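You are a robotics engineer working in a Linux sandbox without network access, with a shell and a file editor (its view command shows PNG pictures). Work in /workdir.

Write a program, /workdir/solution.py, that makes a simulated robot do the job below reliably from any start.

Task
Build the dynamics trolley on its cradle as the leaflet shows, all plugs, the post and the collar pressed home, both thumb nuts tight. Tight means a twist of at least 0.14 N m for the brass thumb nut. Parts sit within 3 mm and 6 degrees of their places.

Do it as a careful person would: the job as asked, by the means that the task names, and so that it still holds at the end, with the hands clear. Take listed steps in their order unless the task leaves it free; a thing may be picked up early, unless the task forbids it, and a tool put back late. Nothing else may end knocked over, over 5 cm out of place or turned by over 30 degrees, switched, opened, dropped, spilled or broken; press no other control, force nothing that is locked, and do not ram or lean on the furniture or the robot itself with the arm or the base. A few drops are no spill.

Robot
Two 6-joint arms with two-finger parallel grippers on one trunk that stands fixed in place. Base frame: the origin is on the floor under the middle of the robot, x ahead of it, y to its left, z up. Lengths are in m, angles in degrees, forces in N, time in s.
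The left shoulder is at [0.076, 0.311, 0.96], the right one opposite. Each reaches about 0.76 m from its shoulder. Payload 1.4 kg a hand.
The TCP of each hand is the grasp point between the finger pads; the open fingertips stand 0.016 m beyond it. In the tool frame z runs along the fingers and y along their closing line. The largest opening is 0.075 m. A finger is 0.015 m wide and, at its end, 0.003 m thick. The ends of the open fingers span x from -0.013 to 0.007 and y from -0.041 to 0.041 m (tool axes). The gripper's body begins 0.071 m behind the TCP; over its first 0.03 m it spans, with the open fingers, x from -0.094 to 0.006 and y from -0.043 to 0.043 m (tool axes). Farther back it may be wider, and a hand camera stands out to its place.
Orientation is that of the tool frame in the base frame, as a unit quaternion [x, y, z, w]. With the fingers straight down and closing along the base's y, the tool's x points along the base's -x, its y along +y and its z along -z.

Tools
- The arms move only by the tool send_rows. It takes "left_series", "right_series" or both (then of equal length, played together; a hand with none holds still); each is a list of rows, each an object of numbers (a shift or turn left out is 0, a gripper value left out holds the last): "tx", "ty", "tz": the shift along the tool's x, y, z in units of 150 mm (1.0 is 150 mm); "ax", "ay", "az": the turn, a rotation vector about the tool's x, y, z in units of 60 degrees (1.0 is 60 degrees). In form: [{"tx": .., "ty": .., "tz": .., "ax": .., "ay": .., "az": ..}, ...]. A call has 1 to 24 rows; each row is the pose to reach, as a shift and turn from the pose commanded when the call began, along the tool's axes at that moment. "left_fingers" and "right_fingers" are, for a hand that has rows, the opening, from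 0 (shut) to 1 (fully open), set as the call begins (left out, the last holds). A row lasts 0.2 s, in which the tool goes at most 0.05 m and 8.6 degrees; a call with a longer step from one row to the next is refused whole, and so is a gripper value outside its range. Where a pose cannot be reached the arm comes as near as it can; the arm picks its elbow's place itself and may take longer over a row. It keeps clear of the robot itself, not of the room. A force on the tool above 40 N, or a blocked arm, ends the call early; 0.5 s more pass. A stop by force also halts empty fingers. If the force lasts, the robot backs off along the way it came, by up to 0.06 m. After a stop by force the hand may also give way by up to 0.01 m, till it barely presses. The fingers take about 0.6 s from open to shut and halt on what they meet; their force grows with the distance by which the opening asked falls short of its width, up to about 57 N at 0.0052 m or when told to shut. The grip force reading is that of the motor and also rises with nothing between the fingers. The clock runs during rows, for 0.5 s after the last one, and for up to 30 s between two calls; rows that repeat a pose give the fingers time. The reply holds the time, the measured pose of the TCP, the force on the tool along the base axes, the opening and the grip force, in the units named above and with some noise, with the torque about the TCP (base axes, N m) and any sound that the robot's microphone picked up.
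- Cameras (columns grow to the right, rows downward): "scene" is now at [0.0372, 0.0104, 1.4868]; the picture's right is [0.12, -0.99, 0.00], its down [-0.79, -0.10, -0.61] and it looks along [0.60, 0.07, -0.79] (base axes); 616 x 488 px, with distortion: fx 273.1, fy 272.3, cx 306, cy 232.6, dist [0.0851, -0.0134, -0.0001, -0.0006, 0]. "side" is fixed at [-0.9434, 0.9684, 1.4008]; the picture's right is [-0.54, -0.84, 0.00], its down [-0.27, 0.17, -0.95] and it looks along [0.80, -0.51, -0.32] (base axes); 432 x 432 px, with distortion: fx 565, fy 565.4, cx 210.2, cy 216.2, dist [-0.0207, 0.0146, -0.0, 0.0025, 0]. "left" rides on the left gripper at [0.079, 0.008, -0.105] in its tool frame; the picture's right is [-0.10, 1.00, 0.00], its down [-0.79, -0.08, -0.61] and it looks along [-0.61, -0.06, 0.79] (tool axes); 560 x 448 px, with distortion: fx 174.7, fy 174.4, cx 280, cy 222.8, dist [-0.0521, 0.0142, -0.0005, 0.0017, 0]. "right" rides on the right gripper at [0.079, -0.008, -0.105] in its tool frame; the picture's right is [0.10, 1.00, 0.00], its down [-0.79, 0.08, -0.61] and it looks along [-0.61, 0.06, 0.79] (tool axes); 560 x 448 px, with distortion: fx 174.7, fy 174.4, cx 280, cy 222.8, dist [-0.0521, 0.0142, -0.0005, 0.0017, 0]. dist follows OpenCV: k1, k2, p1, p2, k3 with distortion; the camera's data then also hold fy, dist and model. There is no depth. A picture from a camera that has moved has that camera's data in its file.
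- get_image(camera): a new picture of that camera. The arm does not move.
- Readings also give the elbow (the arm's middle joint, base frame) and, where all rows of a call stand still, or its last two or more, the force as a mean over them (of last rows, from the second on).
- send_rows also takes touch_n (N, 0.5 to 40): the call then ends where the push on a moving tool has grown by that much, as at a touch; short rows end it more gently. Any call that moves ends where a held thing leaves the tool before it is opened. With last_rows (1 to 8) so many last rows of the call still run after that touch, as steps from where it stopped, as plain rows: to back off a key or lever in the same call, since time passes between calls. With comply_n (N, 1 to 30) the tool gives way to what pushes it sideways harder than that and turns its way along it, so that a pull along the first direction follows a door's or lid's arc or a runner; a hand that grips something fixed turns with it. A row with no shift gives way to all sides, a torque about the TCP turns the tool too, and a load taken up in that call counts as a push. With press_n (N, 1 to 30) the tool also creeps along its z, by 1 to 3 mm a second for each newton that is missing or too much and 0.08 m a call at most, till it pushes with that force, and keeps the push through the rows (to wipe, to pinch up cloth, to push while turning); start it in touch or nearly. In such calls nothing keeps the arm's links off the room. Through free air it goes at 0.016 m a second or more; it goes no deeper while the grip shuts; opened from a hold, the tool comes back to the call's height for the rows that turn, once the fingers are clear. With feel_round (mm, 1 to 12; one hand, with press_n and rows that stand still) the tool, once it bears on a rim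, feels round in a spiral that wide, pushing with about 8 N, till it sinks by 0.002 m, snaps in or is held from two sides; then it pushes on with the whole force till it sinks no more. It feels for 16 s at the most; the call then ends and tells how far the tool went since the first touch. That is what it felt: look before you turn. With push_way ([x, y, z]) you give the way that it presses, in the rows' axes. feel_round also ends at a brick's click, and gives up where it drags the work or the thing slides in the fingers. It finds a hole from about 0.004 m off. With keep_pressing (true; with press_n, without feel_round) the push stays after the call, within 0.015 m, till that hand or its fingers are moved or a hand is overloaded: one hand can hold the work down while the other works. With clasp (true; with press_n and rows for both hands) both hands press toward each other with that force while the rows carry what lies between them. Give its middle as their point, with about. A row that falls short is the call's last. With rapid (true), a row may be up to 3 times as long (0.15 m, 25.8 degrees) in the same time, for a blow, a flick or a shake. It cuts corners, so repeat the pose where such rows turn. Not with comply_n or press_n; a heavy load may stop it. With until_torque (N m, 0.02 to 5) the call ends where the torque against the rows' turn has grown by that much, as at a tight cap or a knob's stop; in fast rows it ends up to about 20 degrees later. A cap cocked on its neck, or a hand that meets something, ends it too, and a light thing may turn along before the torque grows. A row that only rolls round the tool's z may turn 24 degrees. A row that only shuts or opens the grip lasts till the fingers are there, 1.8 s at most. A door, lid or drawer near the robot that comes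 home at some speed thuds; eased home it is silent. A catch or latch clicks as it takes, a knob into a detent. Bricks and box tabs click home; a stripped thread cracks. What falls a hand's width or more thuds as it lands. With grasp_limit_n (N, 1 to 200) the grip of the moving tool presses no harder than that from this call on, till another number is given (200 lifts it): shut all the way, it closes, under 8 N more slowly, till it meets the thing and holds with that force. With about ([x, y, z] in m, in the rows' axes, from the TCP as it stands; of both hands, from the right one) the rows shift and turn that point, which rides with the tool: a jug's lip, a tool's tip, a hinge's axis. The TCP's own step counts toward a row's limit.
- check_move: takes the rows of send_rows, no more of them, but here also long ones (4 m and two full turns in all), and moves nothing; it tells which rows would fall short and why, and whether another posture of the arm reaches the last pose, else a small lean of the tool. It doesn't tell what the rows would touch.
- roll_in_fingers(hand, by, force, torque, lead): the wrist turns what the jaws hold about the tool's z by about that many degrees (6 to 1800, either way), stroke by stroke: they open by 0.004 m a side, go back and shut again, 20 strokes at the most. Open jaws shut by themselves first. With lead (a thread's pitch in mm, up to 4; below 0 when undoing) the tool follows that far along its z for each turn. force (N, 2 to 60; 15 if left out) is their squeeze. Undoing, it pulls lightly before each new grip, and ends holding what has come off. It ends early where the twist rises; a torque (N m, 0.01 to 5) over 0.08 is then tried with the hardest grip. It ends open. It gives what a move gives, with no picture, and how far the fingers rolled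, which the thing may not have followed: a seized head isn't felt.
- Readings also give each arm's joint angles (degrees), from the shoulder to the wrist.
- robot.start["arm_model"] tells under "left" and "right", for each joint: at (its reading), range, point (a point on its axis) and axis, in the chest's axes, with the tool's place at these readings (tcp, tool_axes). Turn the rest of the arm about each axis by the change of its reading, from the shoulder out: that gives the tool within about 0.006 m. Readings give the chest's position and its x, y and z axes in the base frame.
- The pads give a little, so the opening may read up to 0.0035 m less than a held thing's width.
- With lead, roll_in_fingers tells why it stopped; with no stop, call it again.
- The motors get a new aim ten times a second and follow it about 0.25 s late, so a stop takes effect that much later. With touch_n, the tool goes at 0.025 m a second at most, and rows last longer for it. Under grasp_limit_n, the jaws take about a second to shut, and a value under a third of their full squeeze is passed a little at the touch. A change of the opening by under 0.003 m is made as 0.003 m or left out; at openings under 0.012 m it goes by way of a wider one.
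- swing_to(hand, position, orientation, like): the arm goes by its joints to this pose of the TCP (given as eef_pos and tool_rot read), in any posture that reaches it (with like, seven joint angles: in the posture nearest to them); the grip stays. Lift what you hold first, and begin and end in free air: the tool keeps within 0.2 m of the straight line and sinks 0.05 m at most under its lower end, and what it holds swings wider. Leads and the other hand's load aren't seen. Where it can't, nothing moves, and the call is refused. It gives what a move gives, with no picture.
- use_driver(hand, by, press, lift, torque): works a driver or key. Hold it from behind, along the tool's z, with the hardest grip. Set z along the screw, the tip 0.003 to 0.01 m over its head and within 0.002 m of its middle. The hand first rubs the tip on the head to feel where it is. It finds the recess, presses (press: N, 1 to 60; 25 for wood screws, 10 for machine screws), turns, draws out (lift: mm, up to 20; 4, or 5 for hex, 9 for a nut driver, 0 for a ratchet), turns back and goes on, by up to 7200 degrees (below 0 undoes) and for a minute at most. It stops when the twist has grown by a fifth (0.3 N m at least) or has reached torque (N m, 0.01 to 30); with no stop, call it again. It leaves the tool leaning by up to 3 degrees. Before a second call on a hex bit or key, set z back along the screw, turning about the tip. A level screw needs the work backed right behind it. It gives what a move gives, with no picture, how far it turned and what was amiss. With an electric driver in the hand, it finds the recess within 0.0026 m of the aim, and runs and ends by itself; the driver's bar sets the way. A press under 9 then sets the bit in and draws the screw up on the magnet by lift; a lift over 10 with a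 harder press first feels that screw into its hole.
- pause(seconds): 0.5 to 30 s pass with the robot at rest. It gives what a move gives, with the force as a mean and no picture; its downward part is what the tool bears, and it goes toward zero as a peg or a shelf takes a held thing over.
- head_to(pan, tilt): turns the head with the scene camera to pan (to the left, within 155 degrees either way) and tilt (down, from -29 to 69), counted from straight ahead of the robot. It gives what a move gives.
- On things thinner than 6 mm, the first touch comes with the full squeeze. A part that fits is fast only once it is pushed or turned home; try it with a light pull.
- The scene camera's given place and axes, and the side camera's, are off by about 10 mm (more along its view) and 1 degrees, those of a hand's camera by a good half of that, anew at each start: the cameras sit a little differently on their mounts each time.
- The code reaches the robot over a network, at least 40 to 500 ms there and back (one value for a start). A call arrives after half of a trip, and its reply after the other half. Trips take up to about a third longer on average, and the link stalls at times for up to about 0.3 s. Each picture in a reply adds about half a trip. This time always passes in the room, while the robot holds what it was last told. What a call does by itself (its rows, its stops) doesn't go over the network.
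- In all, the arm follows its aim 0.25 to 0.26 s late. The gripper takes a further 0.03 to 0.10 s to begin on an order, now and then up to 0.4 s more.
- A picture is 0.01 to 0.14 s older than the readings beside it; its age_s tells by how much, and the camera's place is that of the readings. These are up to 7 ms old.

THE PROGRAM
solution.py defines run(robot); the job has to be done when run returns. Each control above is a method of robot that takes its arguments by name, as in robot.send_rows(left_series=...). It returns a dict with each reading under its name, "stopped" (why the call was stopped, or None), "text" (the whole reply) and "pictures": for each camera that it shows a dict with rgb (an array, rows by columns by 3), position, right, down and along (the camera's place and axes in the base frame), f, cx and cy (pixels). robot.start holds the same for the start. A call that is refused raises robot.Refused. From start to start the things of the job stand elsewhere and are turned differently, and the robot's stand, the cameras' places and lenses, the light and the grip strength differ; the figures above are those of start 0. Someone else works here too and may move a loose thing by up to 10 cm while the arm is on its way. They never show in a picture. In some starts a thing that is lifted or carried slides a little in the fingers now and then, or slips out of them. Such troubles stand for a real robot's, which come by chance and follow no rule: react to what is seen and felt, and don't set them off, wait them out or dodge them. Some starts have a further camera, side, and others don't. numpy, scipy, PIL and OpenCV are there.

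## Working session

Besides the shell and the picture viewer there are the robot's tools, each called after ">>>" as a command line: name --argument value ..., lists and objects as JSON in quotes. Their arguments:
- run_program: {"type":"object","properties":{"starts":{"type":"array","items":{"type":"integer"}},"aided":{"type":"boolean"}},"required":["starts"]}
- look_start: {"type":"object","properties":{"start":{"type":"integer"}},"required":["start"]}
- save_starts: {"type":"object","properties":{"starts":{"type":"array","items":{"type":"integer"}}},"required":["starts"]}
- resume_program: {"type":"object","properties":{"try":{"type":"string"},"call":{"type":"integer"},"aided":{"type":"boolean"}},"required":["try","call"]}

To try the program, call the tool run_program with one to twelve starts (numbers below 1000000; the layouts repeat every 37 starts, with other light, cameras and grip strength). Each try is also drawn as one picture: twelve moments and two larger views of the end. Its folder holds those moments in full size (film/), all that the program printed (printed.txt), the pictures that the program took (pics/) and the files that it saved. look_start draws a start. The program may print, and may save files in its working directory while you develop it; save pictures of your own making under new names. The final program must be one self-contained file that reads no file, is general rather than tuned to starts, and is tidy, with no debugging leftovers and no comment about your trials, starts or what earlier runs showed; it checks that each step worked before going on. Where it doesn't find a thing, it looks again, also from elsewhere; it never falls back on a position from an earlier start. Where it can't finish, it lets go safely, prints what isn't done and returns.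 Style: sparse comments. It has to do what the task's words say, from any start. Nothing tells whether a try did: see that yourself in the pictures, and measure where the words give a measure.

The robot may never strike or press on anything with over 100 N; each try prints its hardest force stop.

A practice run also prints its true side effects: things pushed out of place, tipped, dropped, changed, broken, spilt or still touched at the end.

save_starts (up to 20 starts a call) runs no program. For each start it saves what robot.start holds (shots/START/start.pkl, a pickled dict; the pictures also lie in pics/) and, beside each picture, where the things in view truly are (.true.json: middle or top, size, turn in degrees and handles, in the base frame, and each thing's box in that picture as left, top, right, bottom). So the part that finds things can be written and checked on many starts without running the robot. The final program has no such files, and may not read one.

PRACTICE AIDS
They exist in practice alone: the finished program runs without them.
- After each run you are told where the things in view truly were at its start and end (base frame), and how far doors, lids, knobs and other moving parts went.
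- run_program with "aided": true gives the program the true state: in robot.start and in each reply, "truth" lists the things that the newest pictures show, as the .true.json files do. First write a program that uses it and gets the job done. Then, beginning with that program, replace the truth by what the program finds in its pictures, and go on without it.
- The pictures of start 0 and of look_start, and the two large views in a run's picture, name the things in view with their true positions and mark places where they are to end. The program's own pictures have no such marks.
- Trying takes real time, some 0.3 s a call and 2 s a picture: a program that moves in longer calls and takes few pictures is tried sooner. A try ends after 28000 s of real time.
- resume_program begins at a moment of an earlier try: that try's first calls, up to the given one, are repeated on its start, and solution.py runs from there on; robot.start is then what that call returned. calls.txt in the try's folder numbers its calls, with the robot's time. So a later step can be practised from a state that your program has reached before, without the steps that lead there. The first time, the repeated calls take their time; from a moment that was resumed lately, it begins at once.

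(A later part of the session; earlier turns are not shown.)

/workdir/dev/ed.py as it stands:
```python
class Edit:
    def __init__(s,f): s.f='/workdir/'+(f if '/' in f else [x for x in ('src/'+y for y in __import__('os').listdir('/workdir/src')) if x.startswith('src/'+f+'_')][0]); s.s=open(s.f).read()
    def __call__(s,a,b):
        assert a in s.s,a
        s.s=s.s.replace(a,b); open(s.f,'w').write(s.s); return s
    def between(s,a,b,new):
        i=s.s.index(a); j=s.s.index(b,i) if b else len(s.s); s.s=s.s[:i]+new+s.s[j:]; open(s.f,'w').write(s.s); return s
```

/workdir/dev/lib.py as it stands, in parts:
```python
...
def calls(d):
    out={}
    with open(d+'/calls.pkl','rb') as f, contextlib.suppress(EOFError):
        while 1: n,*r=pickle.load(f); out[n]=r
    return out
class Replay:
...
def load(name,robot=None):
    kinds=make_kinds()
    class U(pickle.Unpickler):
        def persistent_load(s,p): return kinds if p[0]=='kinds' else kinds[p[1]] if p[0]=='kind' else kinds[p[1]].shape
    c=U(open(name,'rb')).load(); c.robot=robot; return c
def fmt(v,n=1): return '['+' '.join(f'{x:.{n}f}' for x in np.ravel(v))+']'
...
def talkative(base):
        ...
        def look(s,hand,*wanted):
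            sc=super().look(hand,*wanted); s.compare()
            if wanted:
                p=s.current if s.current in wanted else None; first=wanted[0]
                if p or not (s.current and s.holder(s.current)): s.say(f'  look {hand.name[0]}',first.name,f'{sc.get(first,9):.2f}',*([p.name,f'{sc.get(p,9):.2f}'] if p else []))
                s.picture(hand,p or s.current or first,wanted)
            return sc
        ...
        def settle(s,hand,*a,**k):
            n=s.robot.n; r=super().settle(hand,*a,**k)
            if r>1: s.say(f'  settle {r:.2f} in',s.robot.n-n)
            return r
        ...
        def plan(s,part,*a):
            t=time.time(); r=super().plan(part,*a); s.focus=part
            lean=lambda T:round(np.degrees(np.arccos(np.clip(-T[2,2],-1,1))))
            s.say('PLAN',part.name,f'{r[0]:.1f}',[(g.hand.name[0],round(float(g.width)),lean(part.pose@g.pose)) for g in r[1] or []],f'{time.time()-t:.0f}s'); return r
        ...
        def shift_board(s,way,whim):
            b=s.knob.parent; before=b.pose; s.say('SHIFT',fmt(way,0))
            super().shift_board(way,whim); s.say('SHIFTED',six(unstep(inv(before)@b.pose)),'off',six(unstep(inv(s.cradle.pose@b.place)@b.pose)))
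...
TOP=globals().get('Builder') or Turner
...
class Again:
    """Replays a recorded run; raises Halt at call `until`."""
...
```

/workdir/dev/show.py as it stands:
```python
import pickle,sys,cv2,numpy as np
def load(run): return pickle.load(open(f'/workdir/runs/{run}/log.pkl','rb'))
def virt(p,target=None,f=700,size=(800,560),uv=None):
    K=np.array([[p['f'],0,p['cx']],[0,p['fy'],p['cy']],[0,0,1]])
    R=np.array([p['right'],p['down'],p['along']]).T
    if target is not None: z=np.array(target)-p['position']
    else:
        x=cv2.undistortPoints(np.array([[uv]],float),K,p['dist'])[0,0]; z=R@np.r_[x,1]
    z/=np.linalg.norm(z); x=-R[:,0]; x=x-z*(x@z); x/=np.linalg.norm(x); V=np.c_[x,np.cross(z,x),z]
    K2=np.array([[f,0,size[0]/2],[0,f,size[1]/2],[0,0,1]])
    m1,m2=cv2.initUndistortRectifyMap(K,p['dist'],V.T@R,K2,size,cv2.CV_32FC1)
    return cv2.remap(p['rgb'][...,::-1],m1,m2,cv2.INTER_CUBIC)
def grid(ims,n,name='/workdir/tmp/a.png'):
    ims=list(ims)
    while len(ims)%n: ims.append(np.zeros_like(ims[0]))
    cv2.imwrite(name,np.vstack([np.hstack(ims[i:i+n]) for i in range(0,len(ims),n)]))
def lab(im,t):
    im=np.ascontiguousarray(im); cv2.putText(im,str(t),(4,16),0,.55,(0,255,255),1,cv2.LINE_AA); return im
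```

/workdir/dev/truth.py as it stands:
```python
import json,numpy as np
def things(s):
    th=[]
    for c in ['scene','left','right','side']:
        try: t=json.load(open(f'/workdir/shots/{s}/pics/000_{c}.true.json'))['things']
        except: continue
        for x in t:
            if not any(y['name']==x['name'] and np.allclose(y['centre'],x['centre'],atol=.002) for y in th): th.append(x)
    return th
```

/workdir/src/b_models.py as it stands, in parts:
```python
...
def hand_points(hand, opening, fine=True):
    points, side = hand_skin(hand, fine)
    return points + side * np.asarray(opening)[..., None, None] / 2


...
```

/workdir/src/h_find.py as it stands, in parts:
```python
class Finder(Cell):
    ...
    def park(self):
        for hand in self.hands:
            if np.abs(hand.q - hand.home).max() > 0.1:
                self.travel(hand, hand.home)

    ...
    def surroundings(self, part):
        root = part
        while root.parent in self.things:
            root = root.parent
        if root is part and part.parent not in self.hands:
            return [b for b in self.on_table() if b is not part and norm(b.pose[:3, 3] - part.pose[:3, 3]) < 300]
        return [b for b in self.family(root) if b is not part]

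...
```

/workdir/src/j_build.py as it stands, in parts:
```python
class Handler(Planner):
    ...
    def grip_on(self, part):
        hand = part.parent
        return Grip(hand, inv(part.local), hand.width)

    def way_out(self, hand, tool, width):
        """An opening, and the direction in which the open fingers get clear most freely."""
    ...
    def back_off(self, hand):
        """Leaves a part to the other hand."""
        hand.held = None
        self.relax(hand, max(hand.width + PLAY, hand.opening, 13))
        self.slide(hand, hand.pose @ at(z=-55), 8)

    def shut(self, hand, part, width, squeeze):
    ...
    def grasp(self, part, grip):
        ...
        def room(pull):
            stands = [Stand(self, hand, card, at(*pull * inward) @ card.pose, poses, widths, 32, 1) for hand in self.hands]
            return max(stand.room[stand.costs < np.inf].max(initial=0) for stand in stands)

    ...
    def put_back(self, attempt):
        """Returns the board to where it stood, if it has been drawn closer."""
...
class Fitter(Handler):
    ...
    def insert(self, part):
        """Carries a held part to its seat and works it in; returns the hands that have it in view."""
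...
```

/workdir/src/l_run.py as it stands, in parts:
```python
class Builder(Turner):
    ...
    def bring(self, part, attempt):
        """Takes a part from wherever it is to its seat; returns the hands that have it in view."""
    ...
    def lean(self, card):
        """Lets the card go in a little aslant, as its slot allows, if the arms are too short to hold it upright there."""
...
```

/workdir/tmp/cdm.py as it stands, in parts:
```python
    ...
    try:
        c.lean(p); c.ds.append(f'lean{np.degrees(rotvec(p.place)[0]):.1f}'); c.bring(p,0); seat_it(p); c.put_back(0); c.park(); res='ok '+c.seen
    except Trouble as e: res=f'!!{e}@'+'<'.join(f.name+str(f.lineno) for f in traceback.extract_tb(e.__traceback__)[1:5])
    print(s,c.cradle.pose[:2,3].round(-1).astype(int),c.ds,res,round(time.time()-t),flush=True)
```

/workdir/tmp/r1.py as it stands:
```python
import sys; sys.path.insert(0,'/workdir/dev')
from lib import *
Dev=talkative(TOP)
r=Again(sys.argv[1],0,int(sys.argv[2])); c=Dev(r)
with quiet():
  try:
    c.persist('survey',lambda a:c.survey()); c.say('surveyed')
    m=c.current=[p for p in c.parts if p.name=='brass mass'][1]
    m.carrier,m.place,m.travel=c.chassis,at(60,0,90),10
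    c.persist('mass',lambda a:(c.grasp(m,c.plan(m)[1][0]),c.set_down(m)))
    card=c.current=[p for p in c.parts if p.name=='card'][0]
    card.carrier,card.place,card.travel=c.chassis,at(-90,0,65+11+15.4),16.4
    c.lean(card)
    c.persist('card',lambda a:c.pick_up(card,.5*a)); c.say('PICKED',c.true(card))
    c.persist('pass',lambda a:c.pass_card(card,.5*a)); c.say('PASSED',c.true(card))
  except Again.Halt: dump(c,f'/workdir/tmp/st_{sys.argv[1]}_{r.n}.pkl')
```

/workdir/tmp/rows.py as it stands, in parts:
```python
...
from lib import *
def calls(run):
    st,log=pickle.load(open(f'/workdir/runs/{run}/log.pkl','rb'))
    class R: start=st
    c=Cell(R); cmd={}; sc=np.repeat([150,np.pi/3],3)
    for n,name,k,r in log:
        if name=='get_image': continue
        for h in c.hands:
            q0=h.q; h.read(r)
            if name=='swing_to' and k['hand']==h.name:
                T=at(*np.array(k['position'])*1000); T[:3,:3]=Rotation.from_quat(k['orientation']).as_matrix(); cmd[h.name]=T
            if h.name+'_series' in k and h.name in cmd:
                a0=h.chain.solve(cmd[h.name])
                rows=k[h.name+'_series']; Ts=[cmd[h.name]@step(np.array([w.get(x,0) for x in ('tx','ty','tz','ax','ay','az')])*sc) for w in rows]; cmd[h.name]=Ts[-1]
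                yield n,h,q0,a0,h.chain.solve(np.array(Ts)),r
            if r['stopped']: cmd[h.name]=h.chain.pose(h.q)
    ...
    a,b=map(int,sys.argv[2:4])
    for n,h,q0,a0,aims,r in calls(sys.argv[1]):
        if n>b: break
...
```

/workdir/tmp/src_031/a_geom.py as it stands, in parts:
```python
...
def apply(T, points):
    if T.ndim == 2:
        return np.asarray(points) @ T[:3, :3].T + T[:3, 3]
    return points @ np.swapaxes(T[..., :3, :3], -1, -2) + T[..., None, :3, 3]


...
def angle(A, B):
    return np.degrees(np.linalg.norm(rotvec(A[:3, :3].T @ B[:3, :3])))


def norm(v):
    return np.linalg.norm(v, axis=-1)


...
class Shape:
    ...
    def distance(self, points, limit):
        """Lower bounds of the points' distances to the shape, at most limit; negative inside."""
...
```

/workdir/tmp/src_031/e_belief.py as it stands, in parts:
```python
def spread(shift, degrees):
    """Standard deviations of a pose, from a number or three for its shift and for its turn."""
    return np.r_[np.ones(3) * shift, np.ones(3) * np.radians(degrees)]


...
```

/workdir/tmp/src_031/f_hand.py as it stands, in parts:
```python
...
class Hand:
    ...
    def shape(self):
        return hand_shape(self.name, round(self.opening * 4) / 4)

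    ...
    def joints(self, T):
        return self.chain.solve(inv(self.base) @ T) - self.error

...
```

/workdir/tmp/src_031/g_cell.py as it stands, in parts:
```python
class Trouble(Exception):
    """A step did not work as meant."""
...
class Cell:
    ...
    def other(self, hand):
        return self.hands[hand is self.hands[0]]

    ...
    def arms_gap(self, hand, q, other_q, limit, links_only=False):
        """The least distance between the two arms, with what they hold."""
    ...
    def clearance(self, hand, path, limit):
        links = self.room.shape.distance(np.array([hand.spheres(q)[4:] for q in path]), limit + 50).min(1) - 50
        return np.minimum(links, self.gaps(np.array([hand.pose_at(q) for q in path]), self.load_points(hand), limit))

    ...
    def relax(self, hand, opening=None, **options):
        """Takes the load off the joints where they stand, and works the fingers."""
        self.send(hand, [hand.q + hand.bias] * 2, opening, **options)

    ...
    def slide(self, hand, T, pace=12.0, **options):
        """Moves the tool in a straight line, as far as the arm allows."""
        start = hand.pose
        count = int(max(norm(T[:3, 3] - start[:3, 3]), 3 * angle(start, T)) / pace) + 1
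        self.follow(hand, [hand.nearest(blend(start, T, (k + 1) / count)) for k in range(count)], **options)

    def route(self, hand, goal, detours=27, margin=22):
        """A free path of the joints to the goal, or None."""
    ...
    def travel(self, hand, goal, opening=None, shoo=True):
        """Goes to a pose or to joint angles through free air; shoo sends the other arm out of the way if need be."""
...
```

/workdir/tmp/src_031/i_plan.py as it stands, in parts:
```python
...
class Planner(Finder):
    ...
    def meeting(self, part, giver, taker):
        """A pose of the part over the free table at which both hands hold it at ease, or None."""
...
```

```bash
cd /workdir/tmp; sed -i "s/def calls(run):/def rows(run):/; s/    st,log=pickle.load(open(f'\/workdir\/runs\/{run}\/log.pkl','rb'))/    st=pickle.load(open(f'\/workdir\/runs\/{run}\/start.pkl','rb')); log=[(n,*v) for n,v in calls(f'\/workdir\/runs\/{run}').items()]/; s/in calls(sys.argv\[1\])/in rows(sys.argv[1])/" rows.py; python3 rows.py 032_start30 108 119; python3 rows.py 032_start5 62 69; python3 - <<'E'
import sys; sys.path.insert(0,'/workdir/dev')
from lib import *
Dev=talkative(TOP)
c=load('/workdir/tmp/st_032_start2_70.pkl'); 
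class R: n=0;t=0;truth=last_truth=None
c.robot=R
card=c.current
_,g=c.plan(card,c.grip_on(card),0)
pose=c.meeting(card,g[0],g[1]); print(fmt(pose[:3,3]))
R_,L_=g[0].hand,g[1].hand
qg=R_.joints(pose@g[0].pose); qt=L_.joints(pose@g[1].pose); qw=L_.joints(pose@g[1].pose@at(z=-45))
print(np.degrees(qg),np.degrees(qt),np.degrees(qw))
print('clear',c.clearance(R_,[qg],40),c.clearance(L_,[qt,qw],40),'arms',c.arms_gap(R_,qg,qw,40),c.arms_gap(R_,qg,qw,40,True),c.arms_gap(R_,qg,L_.home,40))
print('now',np.degrees(R_.q),np.degrees(L_.q))
print('route giver',c.route(R_,qg) is not None)
R_.q=qg
print('route taker',c.route(L_,qw) is not None, c.route(L_,qw,margin=9) is not None)
L_.q=L_.home
print('route taker from home',c.route(L_,qw) is not None, c.route(L_,qw,margin=9) is not None)
print(pose@g[0].pose,pose@g[1].pose,sep='\n')
E
```

```text
108 l q0 [7.5 21.9 144.2 -65.6 47.0 98.8] dq [2.16 4.93 -3.05 -3.18 2.59 1.76] F [-4.7 3.1 3.4]
     aims-q0 [0.27 1.40 0.77 -0.57 -0.15 0.61] -> [1.18 2.70 -1.62 -1.71 1.66 1.11] [2.02 4.51 -2.60 -2.21 2.64 1.68] [2.84 6.30 -3.64 -2.63 3.60 2.24] [2.84 6.30 -3.64 -2.63 3.60 2.24]
111 l q0 [9.7 26.8 141.1 -68.8 49.6 100.5] dq [0.02 0.81 0.00 0.11 -0.87 0.17] F [-2.4 2.1 3.1]
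     aims-q0 [0.68 1.37 -0.59 0.56 1.01 0.49] -> [0.68 2.70 0.94 2.17 -1.95 0.49] [0.68 2.70 0.06 2.17 -1.95 0.49]
112 l q0 [9.7 27.6 141.1 -68.6 48.7 100.7] dq [0.08 0.72 0.01 -0.13 -0.20 1.00] F [-2.2 2.5 3.2]
     aims-q0 [0.66 1.89 0.06 2.06 -1.08 0.32] -> [0.66 2.37 1.19 2.05 -1.32 1.18] [0.66 2.37 0.15 2.06 -0.24 1.18]
113 l q0 [9.8 28.3 141.1 -68.8 48.5 101.7] dq [-0.44 0.38 -0.05 0.01 -0.69 -0.11] F [-2.2 0.8 3.8]
     aims-q0 [0.58 1.64 0.14 2.19 -0.04 0.18] -> [-0.67 2.01 0.14 2.19 -1.49 -1.04] [-0.67 2.01 0.14 2.19 -1.49 -0.16]
114 l q0 [9.4 28.7 141.1 -68.8 47.9 101.6] dq [3.49 5.63 -8.35 0.27 3.05 1.82] F [-4.9 3.8 3.8]
     aims-q0 [-0.23 1.64 0.19 2.17 -0.80 -0.05] -> [3.34 5.82 -6.58 2.34 2.80 1.33] [3.88 6.70 -7.83 2.63 3.13 1.51] [4.41 7.57 -9.10 2.95 3.44 1.67] [4.41 7.57 -9.10 2.95 3.44 1.67]
115 l q0 [12.8 34.3 132.7 -68.5 50.9 103.4] dq [0.01 0.29 -0.22 -0.03 -0.30 -0.04] F [-4.1 3.2 5.7]
     aims-q0 [0.92 1.94 -0.74 2.68 0.40 -0.15] -> [0.96 2.08 -0.74 2.05 -1.62 -1.17] [0.96 2.08 -0.74 2.05 -0.34 -0.25]
116 l q0 [12.9 34.6 132.5 -68.5 50.6 103.4] dq [0.02 0.04 -0.07 0.04 -0.19 -0.17] F [-3.2 3.2 5.0]
     aims-q0 [0.95 1.79 -0.52 2.09 -0.04 -0.20] -> [0.94 2.02 -0.52 2.27 -1.27 -1.28] [0.94 2.02 -0.52 2.27 -1.27 -0.24]
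117 l q0 [12.9 34.7 132.4 -68.5 50.4 103.2] dq [0.00 0.23 -0.10 -0.08 -0.39 0.03] F [-1.3 3.1 0.8]
     aims-q0 [0.92 1.97 -0.45 2.23 -1.08 -0.06] -> [0.98 2.69 -0.45 2.40 -1.30 -1.09] [0.98 0.40 -0.45 2.40 -1.30 -0.11]
118 l q0 [12.9 34.9 132.3 -68.6 50.0 103.2] dq [0.01 -0.01 -0.01 0.07 -0.03 -0.05] F [-2.4 2.8 2.3]
     aims-q0 [0.98 0.17 -0.34 2.48 -0.91 -0.14] -> [1.03 2.64 -0.34 2.54 -1.63 -1.18] [1.03 0.26 -0.34 2.54 -0.21 -0.13]
119 r q0 [32.0 25.4 128.0 -38.5 81.9 98.3] dq [-0.13 0.04 -0.04 0.82 0.19 -0.20] F [0.7 0.9 0.4]
     aims-q0 [0.91 -1.21 -0.45 -5.18 -3.16 1.32] -> [-0.00 -0.28 -0.14 -0.18 -0.01 0.07] [-0.00 -0.28 -0.14 -0.18 -0.01 0.07]
62 r q0 [0.2 63.0 40.8 72.8 130.0 91.9] dq [-0.07 2.08 2.16 -4.50 0.15 -0.79] F [-0.9 1.3 1.1]
     aims-q0 [0.43 -1.74 0.66 -0.75 1.03 0.41] -> [0.13 2.59 0.97 -2.39 0.78 -0.98] [0.14 3.62 1.48 -4.24 0.84 -1.26] [0.14 3.62 1.48 -4.24 0.84 -1.26]
64 r q0 [0.2 65.1 43.0 68.3 130.1 91.1] dq [-0.15 0.50 3.48 -3.88 0.00 0.06] F [-0.2 0.3 1.4]
     aims-q0 [0.22 1.55 -0.69 0.26 0.69 -0.47] -> [0.15 1.82 1.07 -1.48 0.71 0.10] [0.18 2.02 1.80 -2.47 0.72 0.56] [0.20 2.25 2.48 -3.43 0.73 0.62] [0.20 2.25 2.48 -3.43 0.73 0.62]
65 r q0 [0.0 65.6 46.5 64.4 130.1 91.2] dq [0.10 -0.19 -1.48 0.49 -0.01 -0.09] F [4.7 0.4 0.2]
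     aims-q0 [0.35 1.75 -1.00 0.45 0.73 0.56] -> [0.35 -0.64 -1.18 0.45 -0.27 -0.27] [0.35 -3.03 -1.36 0.45 -1.26 -1.11] [0.35 -0.55 -0.51 0.45 -0.16 -0.14]
66 r q0 [0.1 65.4 45.0 64.9 130.1 91.1] dq [-0.03 0.45 0.90 0.17 -0.06 0.03] F [3.9 -0.7 -0.6]
     aims-q0 [0.24 -0.36 0.97 -0.04 -0.14 -0.05] -> [0.24 2.50 1.06 -0.04 1.37 -0.05] [0.24 -0.01 1.06 -0.04 0.15 -0.05]
67 r q0 [0.1 65.8 45.9 65.1 130.0 91.1] dq [0.02 -0.40 -0.40 -0.01 0.09 0.15] F [-3.6 0.0 -1.1]
     aims-q0 [0.27 -0.46 0.16 -0.22 0.22 -0.08] -> [0.27 -2.72 -1.32 -0.22 1.49 1.13] [0.27 -0.38 -1.32 -0.22 0.11 0.15]
68 r q0 [0.1 65.4 45.5 65.1 130.1 91.3] dq [-0.04 0.07 0.88 -0.69 -0.03 -0.06] F [2.2 0.3 -0.6]
     aims-q0 [0.25 0.02 -0.91 -0.21 0.02 0.00] -> [0.25 0.02 0.76 -1.55 0.02 0.00] [0.25 0.02 0.10 -0.16 0.02 0.00]
69 l q0 [-28.7 7.8 96.4 75.8 90.0 -28.4] dq [0.02 0.00 0.02 -0.11 0.07 0.01] F [-0.1 0.0 -0.3]
     aims-q0 [-0.29 -0.14 -0.74 0.84 -0.47 0.17] -> [-0.07 -0.11 -0.20 0.09 0.02 -0.01] [-0.07 -0.11 -0.20 0.09 0.02 -0.01]
#0 0s PLAN card 11.5 [('r', 2, 30), ('l', 2, 59)] 1s
[439.3 -27.9 939.7]
[ 39.59  -9.05 133.31  -1.78  93.28 -27.98] [30.38 37.33 77.35 45.57 50.06 78.35] [26.62 34.54 74.08 54.68 48.93 73.63]
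clear [40.] [40. 40.] arms 5.391119984169505 40 40
now [ 37.19  26.42  80.6   47.11 105.45  33.54] [15.19 54.51 72.12 -6.36 30.56 60.31]
route giver True
route taker False False
route taker from home False False
[[ -0.11  -0.71   0.7  385.87]
 [ -0.69   0.56   0.46 -73.97]
 [ -0.71  -0.44  -0.55 967.02]
 [  0.     0.     0.     1.  ]]
[[ -0.7   -0.71  -0.1  406.22]
 [ -0.47   0.56  -0.68 -58.43]
 [  0.54  -0.42  -0.73 954.83]
 [  0.     0.     0.     1.  ]]
```

```bash
cd /workdir/tmp/rp; OMP_NUM_THREADS=1 python3 ../r1.py 032_start30 110 >/dev/null; tail -4 log.txt; cd ..; python3 - <<'E'
import sys; sys.path.insert(0,'/workdir/dev')
from lib import *
Dev=talkative(TOP)
c=load('/workdir/tmp/st_032_start30_110.pkl'); 
L,R=c.hands
print(np.degrees(L.q),np.degrees(R.q))
print(c.arms_gap(L,L.q,R.q,60),c.arms_gap(L,L.q,R.q,60,True))
for a,b in ((L,R),(R,L)):
    pts=hand_points(a.name,a.opening); d=b.shape.distance(apply(inv(b.pose)@a.pose,pts),60)
    for k in np.argsort(d)[:3]: print(a.name,fmt(pts[k]),'in other',fmt(apply(inv(b.pose)@a.pose,pts[k])),round(d[k],1))
ims=[]
for n,h in ((109,'right'),(110,'left')):
    p=pickle.load(open(f'/workdir/runs/032_start30/raw/{n:04d}.pkl','rb'))['pictures']; print(p.keys())
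    ims.append(cv2.resize(cv2.rotate(np.ascontiguousarray(list(p.values())[0]['rgb'][...,::-1]),cv2.ROTATE_180),None,fx=1.6,fy=1.6,interpolation=cv2.INTER_CUBIC))
grid(ims,2)
E
ls /workdir/runs/032_start30/film
```

```text
#100 185s PLAN card 6.1 [('r', 2, 30), ('l', 2, 120)] 0s
#107 209s   locate rl 0.62 moved [0.2 0.1 0.1][0.2 -0.2 0.1] T[-1.2 -3.1 -0.2]/73 
#110 212s   locate rl 0.62 moved [0.1 -0.0 0.0][0.1 -0.1 0.1] T[-1.6 -3.9 -1.1]/72 
#110 212s   closed 13.0/2.0 [2.9 -14.4 -40.5][1.9 -2.5 2.5]
[  9.63  26.63 141.13 -68.58  49.6  100.55] [ 32.2   25.2  127.59 -41.07  80.96  98.73]
2.5206446882923723 60
left [5.8 8.9 16.0] in other [23.8 5.7 31.4] 23.4
left [5.8 6.2 16.0] in other [23.9 8.3 31.3] 23.7
left [5.9 6.3 12.7] in other [27.2 8.1 31.0] 26.1
right [5.8 3.1 16.0] in other [21.9 11.5 33.4] 23.4
right [5.8 0.4 16.0] in other [22.0 14.1 33.3] 23.7
right [5.8 -0.4 16.0] in other [22.0 14.9 33.3] 23.9
dict_keys(['right'])
dict_keys(['left'])
00_0s.png
01_13s.png
02_43s.png
03_63s.png
04_93s.png
05_118s.png
06_150s.png
07_176s.png
08_219s.png
09_262s.png
10_331s.png
11_384s.png
```

View /workdir/tmp/a.png

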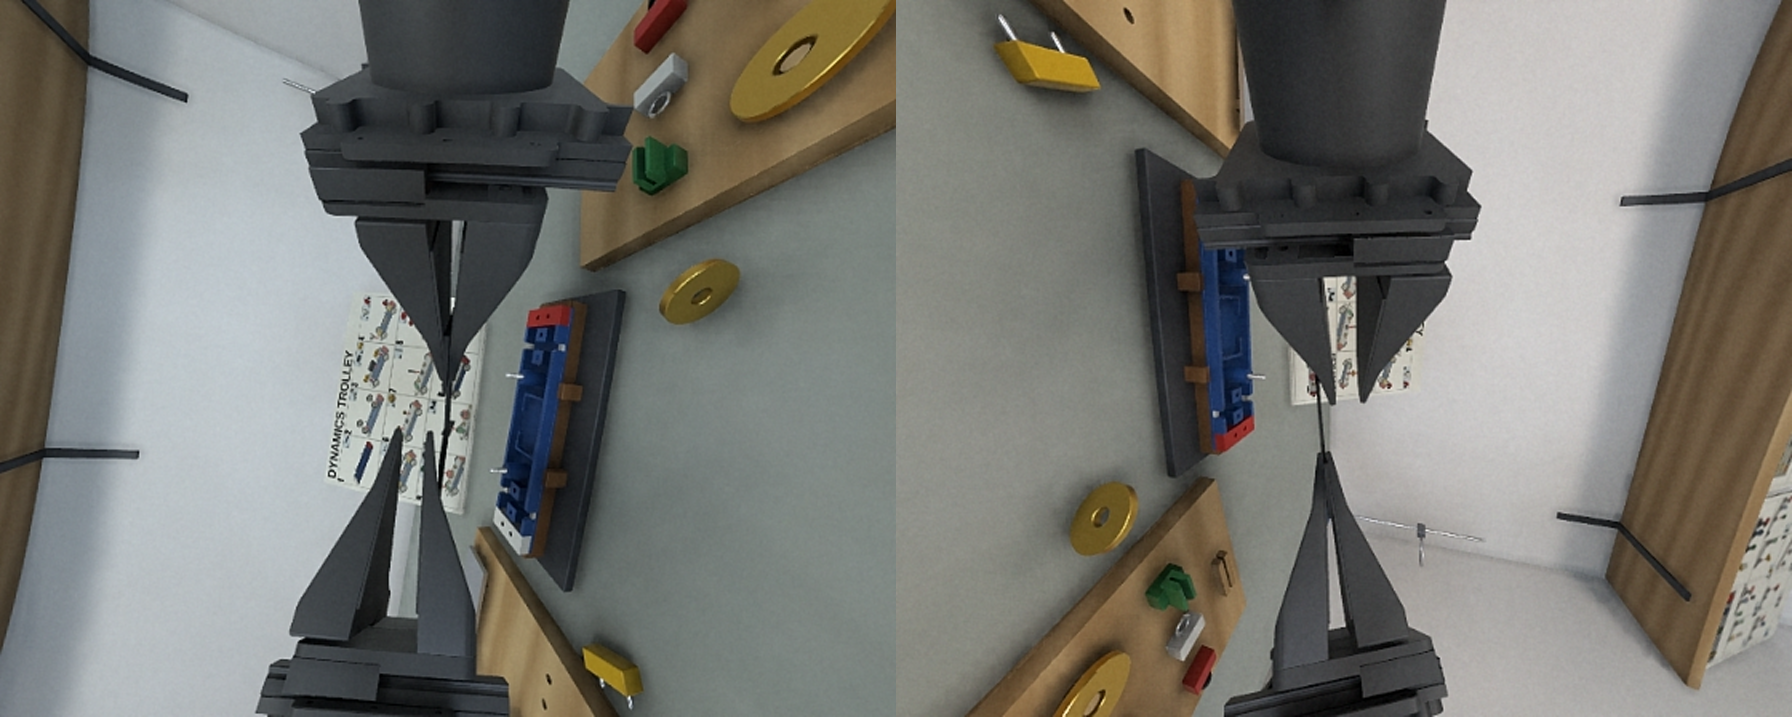

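```bash
cd /workdir
cat > tmp/e34.py <<'E'
from ed import Edit
i=Edit('i')
i('''class Stand:''','''def stand_off(part, grip, back=-EZ):
    """How far the hand has to back away from a grip, along a direction in its own frame, to be clear of the part."""
    points = hand_points(grip.hand.name, 0)
    return next((d for d in range(18, 75, 4) if part.shape.distance(apply(grip.pose, points + d * back), 4).min() >= 4), 75)


class Stand:''')
i("grip.hand.room(poses @ grip.pose @ at(z=-45)))","grip.hand.room(poses @ grip.pose @ at(z=-25 - stand_off(part, grip))))")
j=Edit('j')
j.between("    def back_off(","    def shut(","""    def back_off(self, hand, part):
        \"\"\"Leaves a part to the other hand.\"\"\"
        hand.held = None
        self.relax(hand, max(hand.width + PLAY, hand.opening, 13))
        self.slide(hand, hand.pose @ at(z=-35 - stand_off(part, Grip(hand, inv(part.pose) @ hand.pose, 0))), 8)

""")
j.between("    def close_on(","    def grasp(","""    def advance(self, part, grip, way, distance):
        \"\"\"Lines the open fingers up with a part, and goes along the way to that distance from the grip.\"\"\"
        hand, tool, slack = grip.hand, part.pose @ grip.pose, 2.5 if distance else 1.2
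        near = at(*way * ((hand.pose - tool)[:3, 3] @ way)) @ tool
        self.settle(hand, near, apply(near, (0, 0, 12)), spread((slack, slack, 2 * slack), 1.25 * slack), 3)
        self.slide(hand, at(*way * distance) @ tool, 6, free=False)

    def close_on(self, part, grip, way):
        hand, tool = grip.hand, part.pose @ grip.pose
        self.advance(part, grip, way, 0)
        self.settle(hand, tool, apply(tool, (0, 0, 12)), spread((0.9, 0.9, 0.8), 1.5), 4)
        if norm(apply(part.pose @ grip.pose - hand.pose, (0, 0, 12))) > 4.2 or angle(tool, hand.pose) > 6:
            raise Trouble(f'the {hand.name} fingers do not get to the {part.name}')
        self.shut(hand, part, grip.width, 200)
        hand.held = part

    def approach(self, part, grip):
        \"\"\"Brings the open fingers close to a part that stands still and makes sure that it is there; returns their way out.\"\"\"
        hand, tool = grip.hand, part.pose @ grip.pose
        opening, way = self.way_out(hand, tool, grip.width)
        near = min(stand_off(part, grip, way @ tool[:3, :3]), 38)
        self.travel(hand, at(*way * (near + 25)) @ tool, opening)
        if self.look(hand, *self.surroundings(part), part).get(part, 0) < part.kind.shows:
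            raise Trouble(f'the {part.name} is not where it was')
        self.advance(part, grip, way, near)
        self.look(hand, *self.surroundings(part), part)
        return way

""")
j("""        waiting, opening = pose @ grip.pose @ at(z=-45), max(grip.width + PLAY, 13)
""","""        near, opening = stand_off(part, grip), max(grip.width + PLAY, 13)
        waiting = grip.pose @ at(z=-25 - near)
""")
j("""self.route(taker, taker.joints(waiting)) is None:
            self.travel(taker, waiting, opening)""","""self.route(taker, taker.joints(pose @ waiting)) is None:
            self.travel(taker, pose @ waiting, opening)""")
j("self.travel(taker, part.pose @ grip.pose @ at(z=-45), opening, shoo=False)","self.travel(taker, part.pose @ waiting, opening, shoo=False)")
j("        self.slide(taker, part.pose @ grip.pose @ at(z=-22))\n","        self.advance(part, grip, -taker.pose[:3, 2], near)\n")
j("self.back_off(giver)","self.back_off(giver, part)")
j("""        if room(0) < 10:
            self.shift_board(next((pull for pull in range(20, 130, 10) if room(pull - 10) > 14), 130) * inward, whim)""",
"""        if room(0) < 16:
            self.shift_board(next((pull for pull in range(20, 135, 10) if room(pull - 8) > 21), 135) * inward, whim)""")
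l=Edit('l')
l("self.back_off(hand)","self.back_off(hand, other.held)")
E
PYTHONPATH=dev python3 tmp/e34.py; cat tmp/all.py
```

```text
import sys; sys.path.insert(0,'/workdir/dev')
from mock import *
for s in map(int,sys.argv[2:]):
    c=mock(world(s,int(sys.argv[1]),Builder)); out=[]; t=time.time(); pl=c.plan
    def plan(part,*a):
        r=pl(part,*a); c.d=desc(c,part,part.carrier.pose@part.place,r[1]); return r
    c.plan=plan
    for k in range(17):
        c.seen=''; p=assign(c,k); name=p.name; p.turned=0
        try:
            c.current=p; e=c.bring(p,0)
            if p.kind.pressed: p.local=at(z=3)@p.place; c.poke(p,0)
            seat_it(p); [c.travel(x,x.home) for x in e[1:]]; out.append(f'{name[:4]}:{c.d} {c.seen}')
            if name=='nut':
                h,g=c.strokes(p,p.carrier.pose@c.nut_place(p,np.inf)); out[-1]+=f' {h.name[0]}{len(g)}@{np.degrees(np.arccos(-g[0,2,2])):.0f}'
                c.approach(p,Grip(h,g[0],25)); c.slide(h,p.pose@g[0]); c.follow(h,c.arc(h,p,g,15)); c.let_go(h); p.local=c.nut_place(p,np.inf)
        except Trouble as e:
            out.append(f'{name[:4]}:{c.d} !!{e}@'+'<'.join(f.name+str(f.lineno) for f in traceback.extract_tb(e.__traceback__)[2:4]))
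            seat_it(p)
            for h in c.hands: h.held=None; h.q=h.home
    print(s,c.cradle.pose[:2,3].round(-1).astype(int),' | '.join(out),round(time.time()-t),flush=True)
```

```bash
cd /workdir; cat > tmp/e35.py <<'E'
from ed import Edit
j=Edit('j')
j("if norm(apply(part.pose @ grip.pose - hand.pose, (0, 0, 12))) > 4.2 or angle(tool, hand.pose) > 6:","if np.abs((part.pose @ grip.pose - hand.pose) @ (0, 0, 12, 1)).max() > 3.4 or angle(tool, hand.pose) > 6:")
a=Edit('tmp/all.py')
a("    c.plan=plan\n","    c.plan=plan\n    for b in c.boards: b.place=inv(c.cradle.pose)@b.pose\n")
a("c.current=p; e=c.bring(p,0)","c.current=p; p.kind.thin and c.lean(p); e=c.bring(p,0)")
a("    print(s,","    c.put_back(0); c.park()\n    print(s,")
E
PYTHONPATH=dev python3 tmp/e35.py; cd tmp; (OMP_NUM_THREADS=1 timeout 570 python3 all.py 0 14 21 2 5 6 9 11 15 16 > o1.txt 2>&1 &  OMP_NUM_THREADS=1 timeout 570 python3 all.py 0 17 20 29 30 31 33 7 1 0 > o2.txt 2>&1; wait); cat o1.txt o2.txt
```

```text
14 [590  50] whee:20L50 125mm122d | whee:5L10 190mm72d | ball:40Lx40 153mm57d | keep:50Lx50 151mm70d | keep:30Lx30 184mm61d | tow :30RxLxRxLx20 173mm54d | buff:30Rx30 171mm52d | deck:40Lx40 151mm74d | nut:40L40 131mm45d l8@40 | nut:40R40 127mm64d r7@50 | post:50R50 127mm94d | bras:50R50 136mm80d | bras:50R50 139mm79d | red :50R50 136mm83d | clip:50RxLx60 148mm50d | coll:50R50 126mm97d | card:30RyLy70 155mm94d face0.96 61
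21 [590 -50] whee:0LR15 158mm75d | whee:0L45 151mm108d | ball:50Lx50 153mm49d | keep:60Ry60 126mm95d | keep:0LzRx50 126mm71d | tow :50Rx50 126mm67d | buff:30Rx30 214mm80d | deck:50Lx50 190mm67d | nut:40R40 131mm87d l7@50 | nut:30R30 131mm51d r8@40 | post:40R40 131mm73d | bras:40R40 136mm87d | bras:40R40 127mm107d | red :40R40 126mm106d | clip:50Rx50 127mm70d | coll:40R40 126mm104d | card:30RyLy60 156mm86d face0.99 48
2 [590  50] whee:10L50 119mm100d | whee:5L10 184mm65d(5s) | ball:40Lx40 153mm57d | keep:50Lx50 151mm70d | keep:30Lx30 184mm61d | tow :20RxLxRxLx20 146mm64d | buff:30Rx30 171mm52d | deck:50Lx50 190mm74d | nut:30L30 131mm50d l8@40 | nut:40R40 127mm63d r7@50 | post:50R50 127mm94d | bras:50L50 136mm68d | bras:50R50 113mm80d | red :50R50 136mm83d | clip:50RxLx60 148mm50d | coll:50R50 126mm97d | card:30RyLy70 157mm94d face1.00 62
5 [ 540 -100] whee:60R0 177mm88d | whee:0L30 151mm102d | ball:50Lx50 153mm46d | keep:40Rx40 183mm69d | keep:50Lx40 177mm70d | tow :30Rx30 126mm69d | buff:0Ry0 170mm96d | deck:40Lx40 222mm71d | nut:20R20 127mm99d r9@40 | nut:10R10 131mm90d r11@20 | post:20R20 131mm70d | bras:20R20 113mm90d | bras:20R20 113mm63d | red :20R20 126mm110d | clip:30Rx30 127mm76d | coll:20R20 126mm91d | card:30Ry30 129mm74d face0.97 48
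6 [540  50] whee:5L35 126mm102d | whee:0L0 267mm93d(4s) | ball:30Lx30 185mm59d | keep:10LxRy40 151mm88d | keep:40Lx50 177mm65d | tow :50RyLy40 115mm75d | buff:20Ry20 139mm54d | deck:30Lx30 151mm92d | nut:30L30 123mm80d l10@30 | nut:30R30 123mm93d r9@50 | post:40R40 124mm91d | bras:40R40 98mm96d | bras:40R40 113mm82d | red :40R40 115mm61d | clip:60Rx60 127mm63d | coll:40R40 126mm98d | card:15RyLy40 156mm96d face1.00 59
9 [590   0] whee:42L42 151mm68d | whee:10L25 132mm83d | ball:40Lx40 153mm53d | keep:60Lx60 119mm68d | keep:50RxLx30 151mm45d | tow :20RxLxRxLx50 173mm60d | buff:30Rx30 170mm55d | deck:40Lx40 176mm64d | nut:50R50 127mm95d l8@50 | nut:30R30 189mm73d r8@50 | post:40R40 127mm96d | bras:40R40 136mm83d | bras:40R40 113mm84d | red :40R40 126mm102d | clip:60Rx60 127mm66d | coll:40R40 126mm100d | card:30RyLy70 156mm92d face1.00 47
11 [590  50] whee:5L50 125mm122d | whee:0L15 126mm68d | ball:40Lx40 153mm56d | keep:50Lx50 151mm70d | keep:30Lx30 184mm61d | tow :20RxLxRxLx20 173mm54d | buff:30Rx30 171mm52d | deck:30Lx30 190mm79d | nut:40L40 131mm45d l8@40 | nut:40R40 127mm64d r7@50 | post:50R50 124mm75d | bras:50R50 136mm80d | bras:50R50 113mm80d | red :50R50 136mm83d | clip:50RxLx60 148mm49d | coll:50R50 126mm97d | card:30RyLy70 157mm95d face1.00 45
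15 [590 -50] whee:0LR15 158mm75d | whee:0L45 151mm108d | ball:50Lx50 153mm49d | keep:60Rx60 177mm67d | keep:30Lx60 151mm38d | tow :50Rx50 126mm67d | buff:20Rx20 214mm79d | deck:50Lx50 190mm67d | nut:40R40 131mm87d l7@50 | nut:30R30 131mm51d r8@40 | post:40R40 127mm100d | bras:40R40 136mm87d | bras:40R40 127mm107d | red :40R40 115mm53d | clip:50Rx50 127mm70d | coll:40R40 126mm104d | card:30RyLy60 156mm86d face0.99 47
16 [590   0] whee:40L42 145mm67d | whee:5L25 132mm83d | ball:50Lx50 153mm53d | keep:60Lx60 119mm68d | keep:30Lx30 216mm55d | tow :20RxLxRxLx50 173mm60d | buff:30Rx30 170mm55d | deck:40Lx40 190mm73d | nut:50R50 127mm95d l8@50 | nut:30R30 189mm73d r8@50 | post:40R40 127mm96d | bras:40R40 136mm83d | bras:40R40 127mm103d | red :40R40 126mm102d | clip:60Rx60 127mm66d | coll:40R40 126mm100d | card:30RyLy70 156mm92d face1.00 44
17 [540 100] whee:10L25 151mm116d | whee:0L0 177mm91d | ball:20Lx20 181mm67d | keep:30Lx30 151mm59d | keep:0Ly0 151mm78d | tow :50RyLy40 115mm75d | buff:20Ry20 143mm70d | deck:30Lx30 151mm70d | nut:20L20 149mm70d l11@20 | nut:40R40 149mm93d l9@40 | post:40R40 131mm95d | bras:30L30 136mm73d | bras:40R40 113mm92d | red :40R40 136mm98d | clip:50Lx50 181mm67d | coll:40R40 118mm105d | card:15RyLy40 156mm90d face0.99 67
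20 [540  50] whee:5L35 126mm102d | whee:0L0 267mm93d(4s) | ball:30Lx30 185mm59d | keep:40Lx40 151mm72d | keep:50Lx40 177mm62d | tow :40RyLy40 114mm75d | buff:20Rx20 208mm66d | deck:30Lx30 151mm92d | nut:40R40 131mm95d l10@30 | nut:30R30 123mm93d r9@50 | post:40R40 124mm74d | bras:40R40 98mm97d | bras:40R40 113mm82d | red :40R40 115mm62d | clip:60Rx60 127mm63d | coll:40R40 126mm99d | card:15RyLy50 156mm89d face1.00 54
29 [540 -50] whee:10L50 114mm105d | whee:10L20 183mm101d | ball:40Lx40 153mm51d | keep:40Ry40 126mm95d | keep:30Lx60 145mm81d | tow :40Rx40 126mm67d | buff:20Rx20 171mm56d | deck:40Lx40 176mm62d | nut:30R30 131mm91d l9@50 | nut:20R20 149mm68d r10@30 | post:30R30 131mm78d | bras:30R30 136mm88d | bras:30R30 113mm89d | red :30R30 126mm108d | clip:40Rx40 127mm72d | coll:30R30 126mm88d | card:30Ry30 129mm77d face0.96 48
30 [590 100] whee:30L45 119mm101d | whee:5L5 190mm70d | ball:30Lx30 185mm60d | keep:40Lx40 151mm55d | keep:10LzRzLx20 177mm56d | tow :20RxLxRxLx20 173mm56d | buff:40Rx40 143mm74d | deck:40Lx40 190mm67d | nut:30L30 131mm53d l9@40 | nut:40L40 131mm90d l8@50 | post:50R50 124mm71d | bras:40L40 136mm57d | bras:50R50 113mm76d | red :50R50 115mm75d | clip:50RxLx60 148mm52d | coll:50R50 133mm98d | card:30RyLy40 158mm84d face1.00 55
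31 [540 100] whee:5L25 151mm116d | whee:0L0 177mm91d | ball:20Lx20 181mm67d | keep:30Lx30 151mm76d | keep:0Ly0 151mm78d | tow :50RyLy40 115mm75d | buff:30Rx30 142mm77d | deck:20Lx20 222mm51d | nut:30L30 131mm55d l11@20 | nut:40R40 149mm93d l9@40 | post:40R40 124mm83d | bras:40L40 136mm73d | bras:40R40 113mm110d | red :40R40 115mm108d | clip:40RyLy40 123mm71d | coll:40R40 110mm97d | card:15RyLy20 156mm89d face0.99 50
33 [590 -50] whee:0LR15 158mm75d | whee:0L45 151mm108d | ball:50Lx50 153mm49d | keep:60Rx60 177mm67d | keep:30LzRx50 126mm71d | tow :50Rx50 126mm67d | buff:20Rx20 214mm79d | deck:50Lx50 190mm67d | nut:40R40 131mm87d l7@50 | nut:30R30 131mm51d r8@40 | post:40R40 127mm100d | bras:40R40 136mm87d | bras:40R40 127mm107d | red :40R40 115mm53d | clip:50Rx50 127mm70d | coll:40R40 126mm104d | card:30RyLy60 156mm86d face0.99 45
7 [440  50] whee:5L10 145mm105d | whee:0L0 177mm101d | ball:10Lx10 181mm70d | keep:0LxRy0 216mm98d | keep:50RzLy20 172mm104d | tow :40Ry40 120mm120d | buff:0Ry0 208mm97d | deck:0Ly0 260mm93d | nut:30R30 127mm110d l11@0 | nut:0R0 149mm96d r11@10 | post:20R20 150mm69d | bras:20R20 113mm115d | bras:20R20 113mm113d | red :20R20 151mm86d | clip:40Ry40 119mm117d | coll:20R20 118mm104d | card:40Ry40 127mm101d face0.80 48
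1 [440 -50] whee:0L30 151mm112d | whee:0L0 177mm97d | ball:20Lx20 224mm58d | keep:40Ly40 119mm107d | keep:10LzRy20 177mm101d | tow :20Ry20 125mm114d | buff:0Ry0 213mm48d | deck:20Ly20 222mm126d | nut:0R0 127mm106d r11@10 | nut:0R0 149mm74d r11@0 | post:10R10 127mm86d | bras:0R0 136mm116d | bras:10R10 126mm100d | red :10R10 151mm94d | clip:20Rx20 127mm78d | coll:0R0 143mm103d | card:20Ry20 127mm87d face0.85 45
0 [540 100] whee:10L25 120mm118d | whee:0L0 177mm91d | ball:20Lx20 181mm67d | keep:40Lx50 120mm75d | keep:10LxRyLy40 120mm76d | tow :50RyLy40 115mm75d | buff:20Ry20 143mm70d | deck:20Lx20 222mm51d | nut:10L10 131mm91d l11@20 | nut:40R40 149mm93d l9@40 | post:40R40 131mm95d | bras:30L30 136mm73d | bras:40R40 113mm110d | red :40R40 115mm108d | clip:50Lx50 152mm69d | coll:40R40 118mm105d | card:15RyLy20 156mm89d face0.99 54
```

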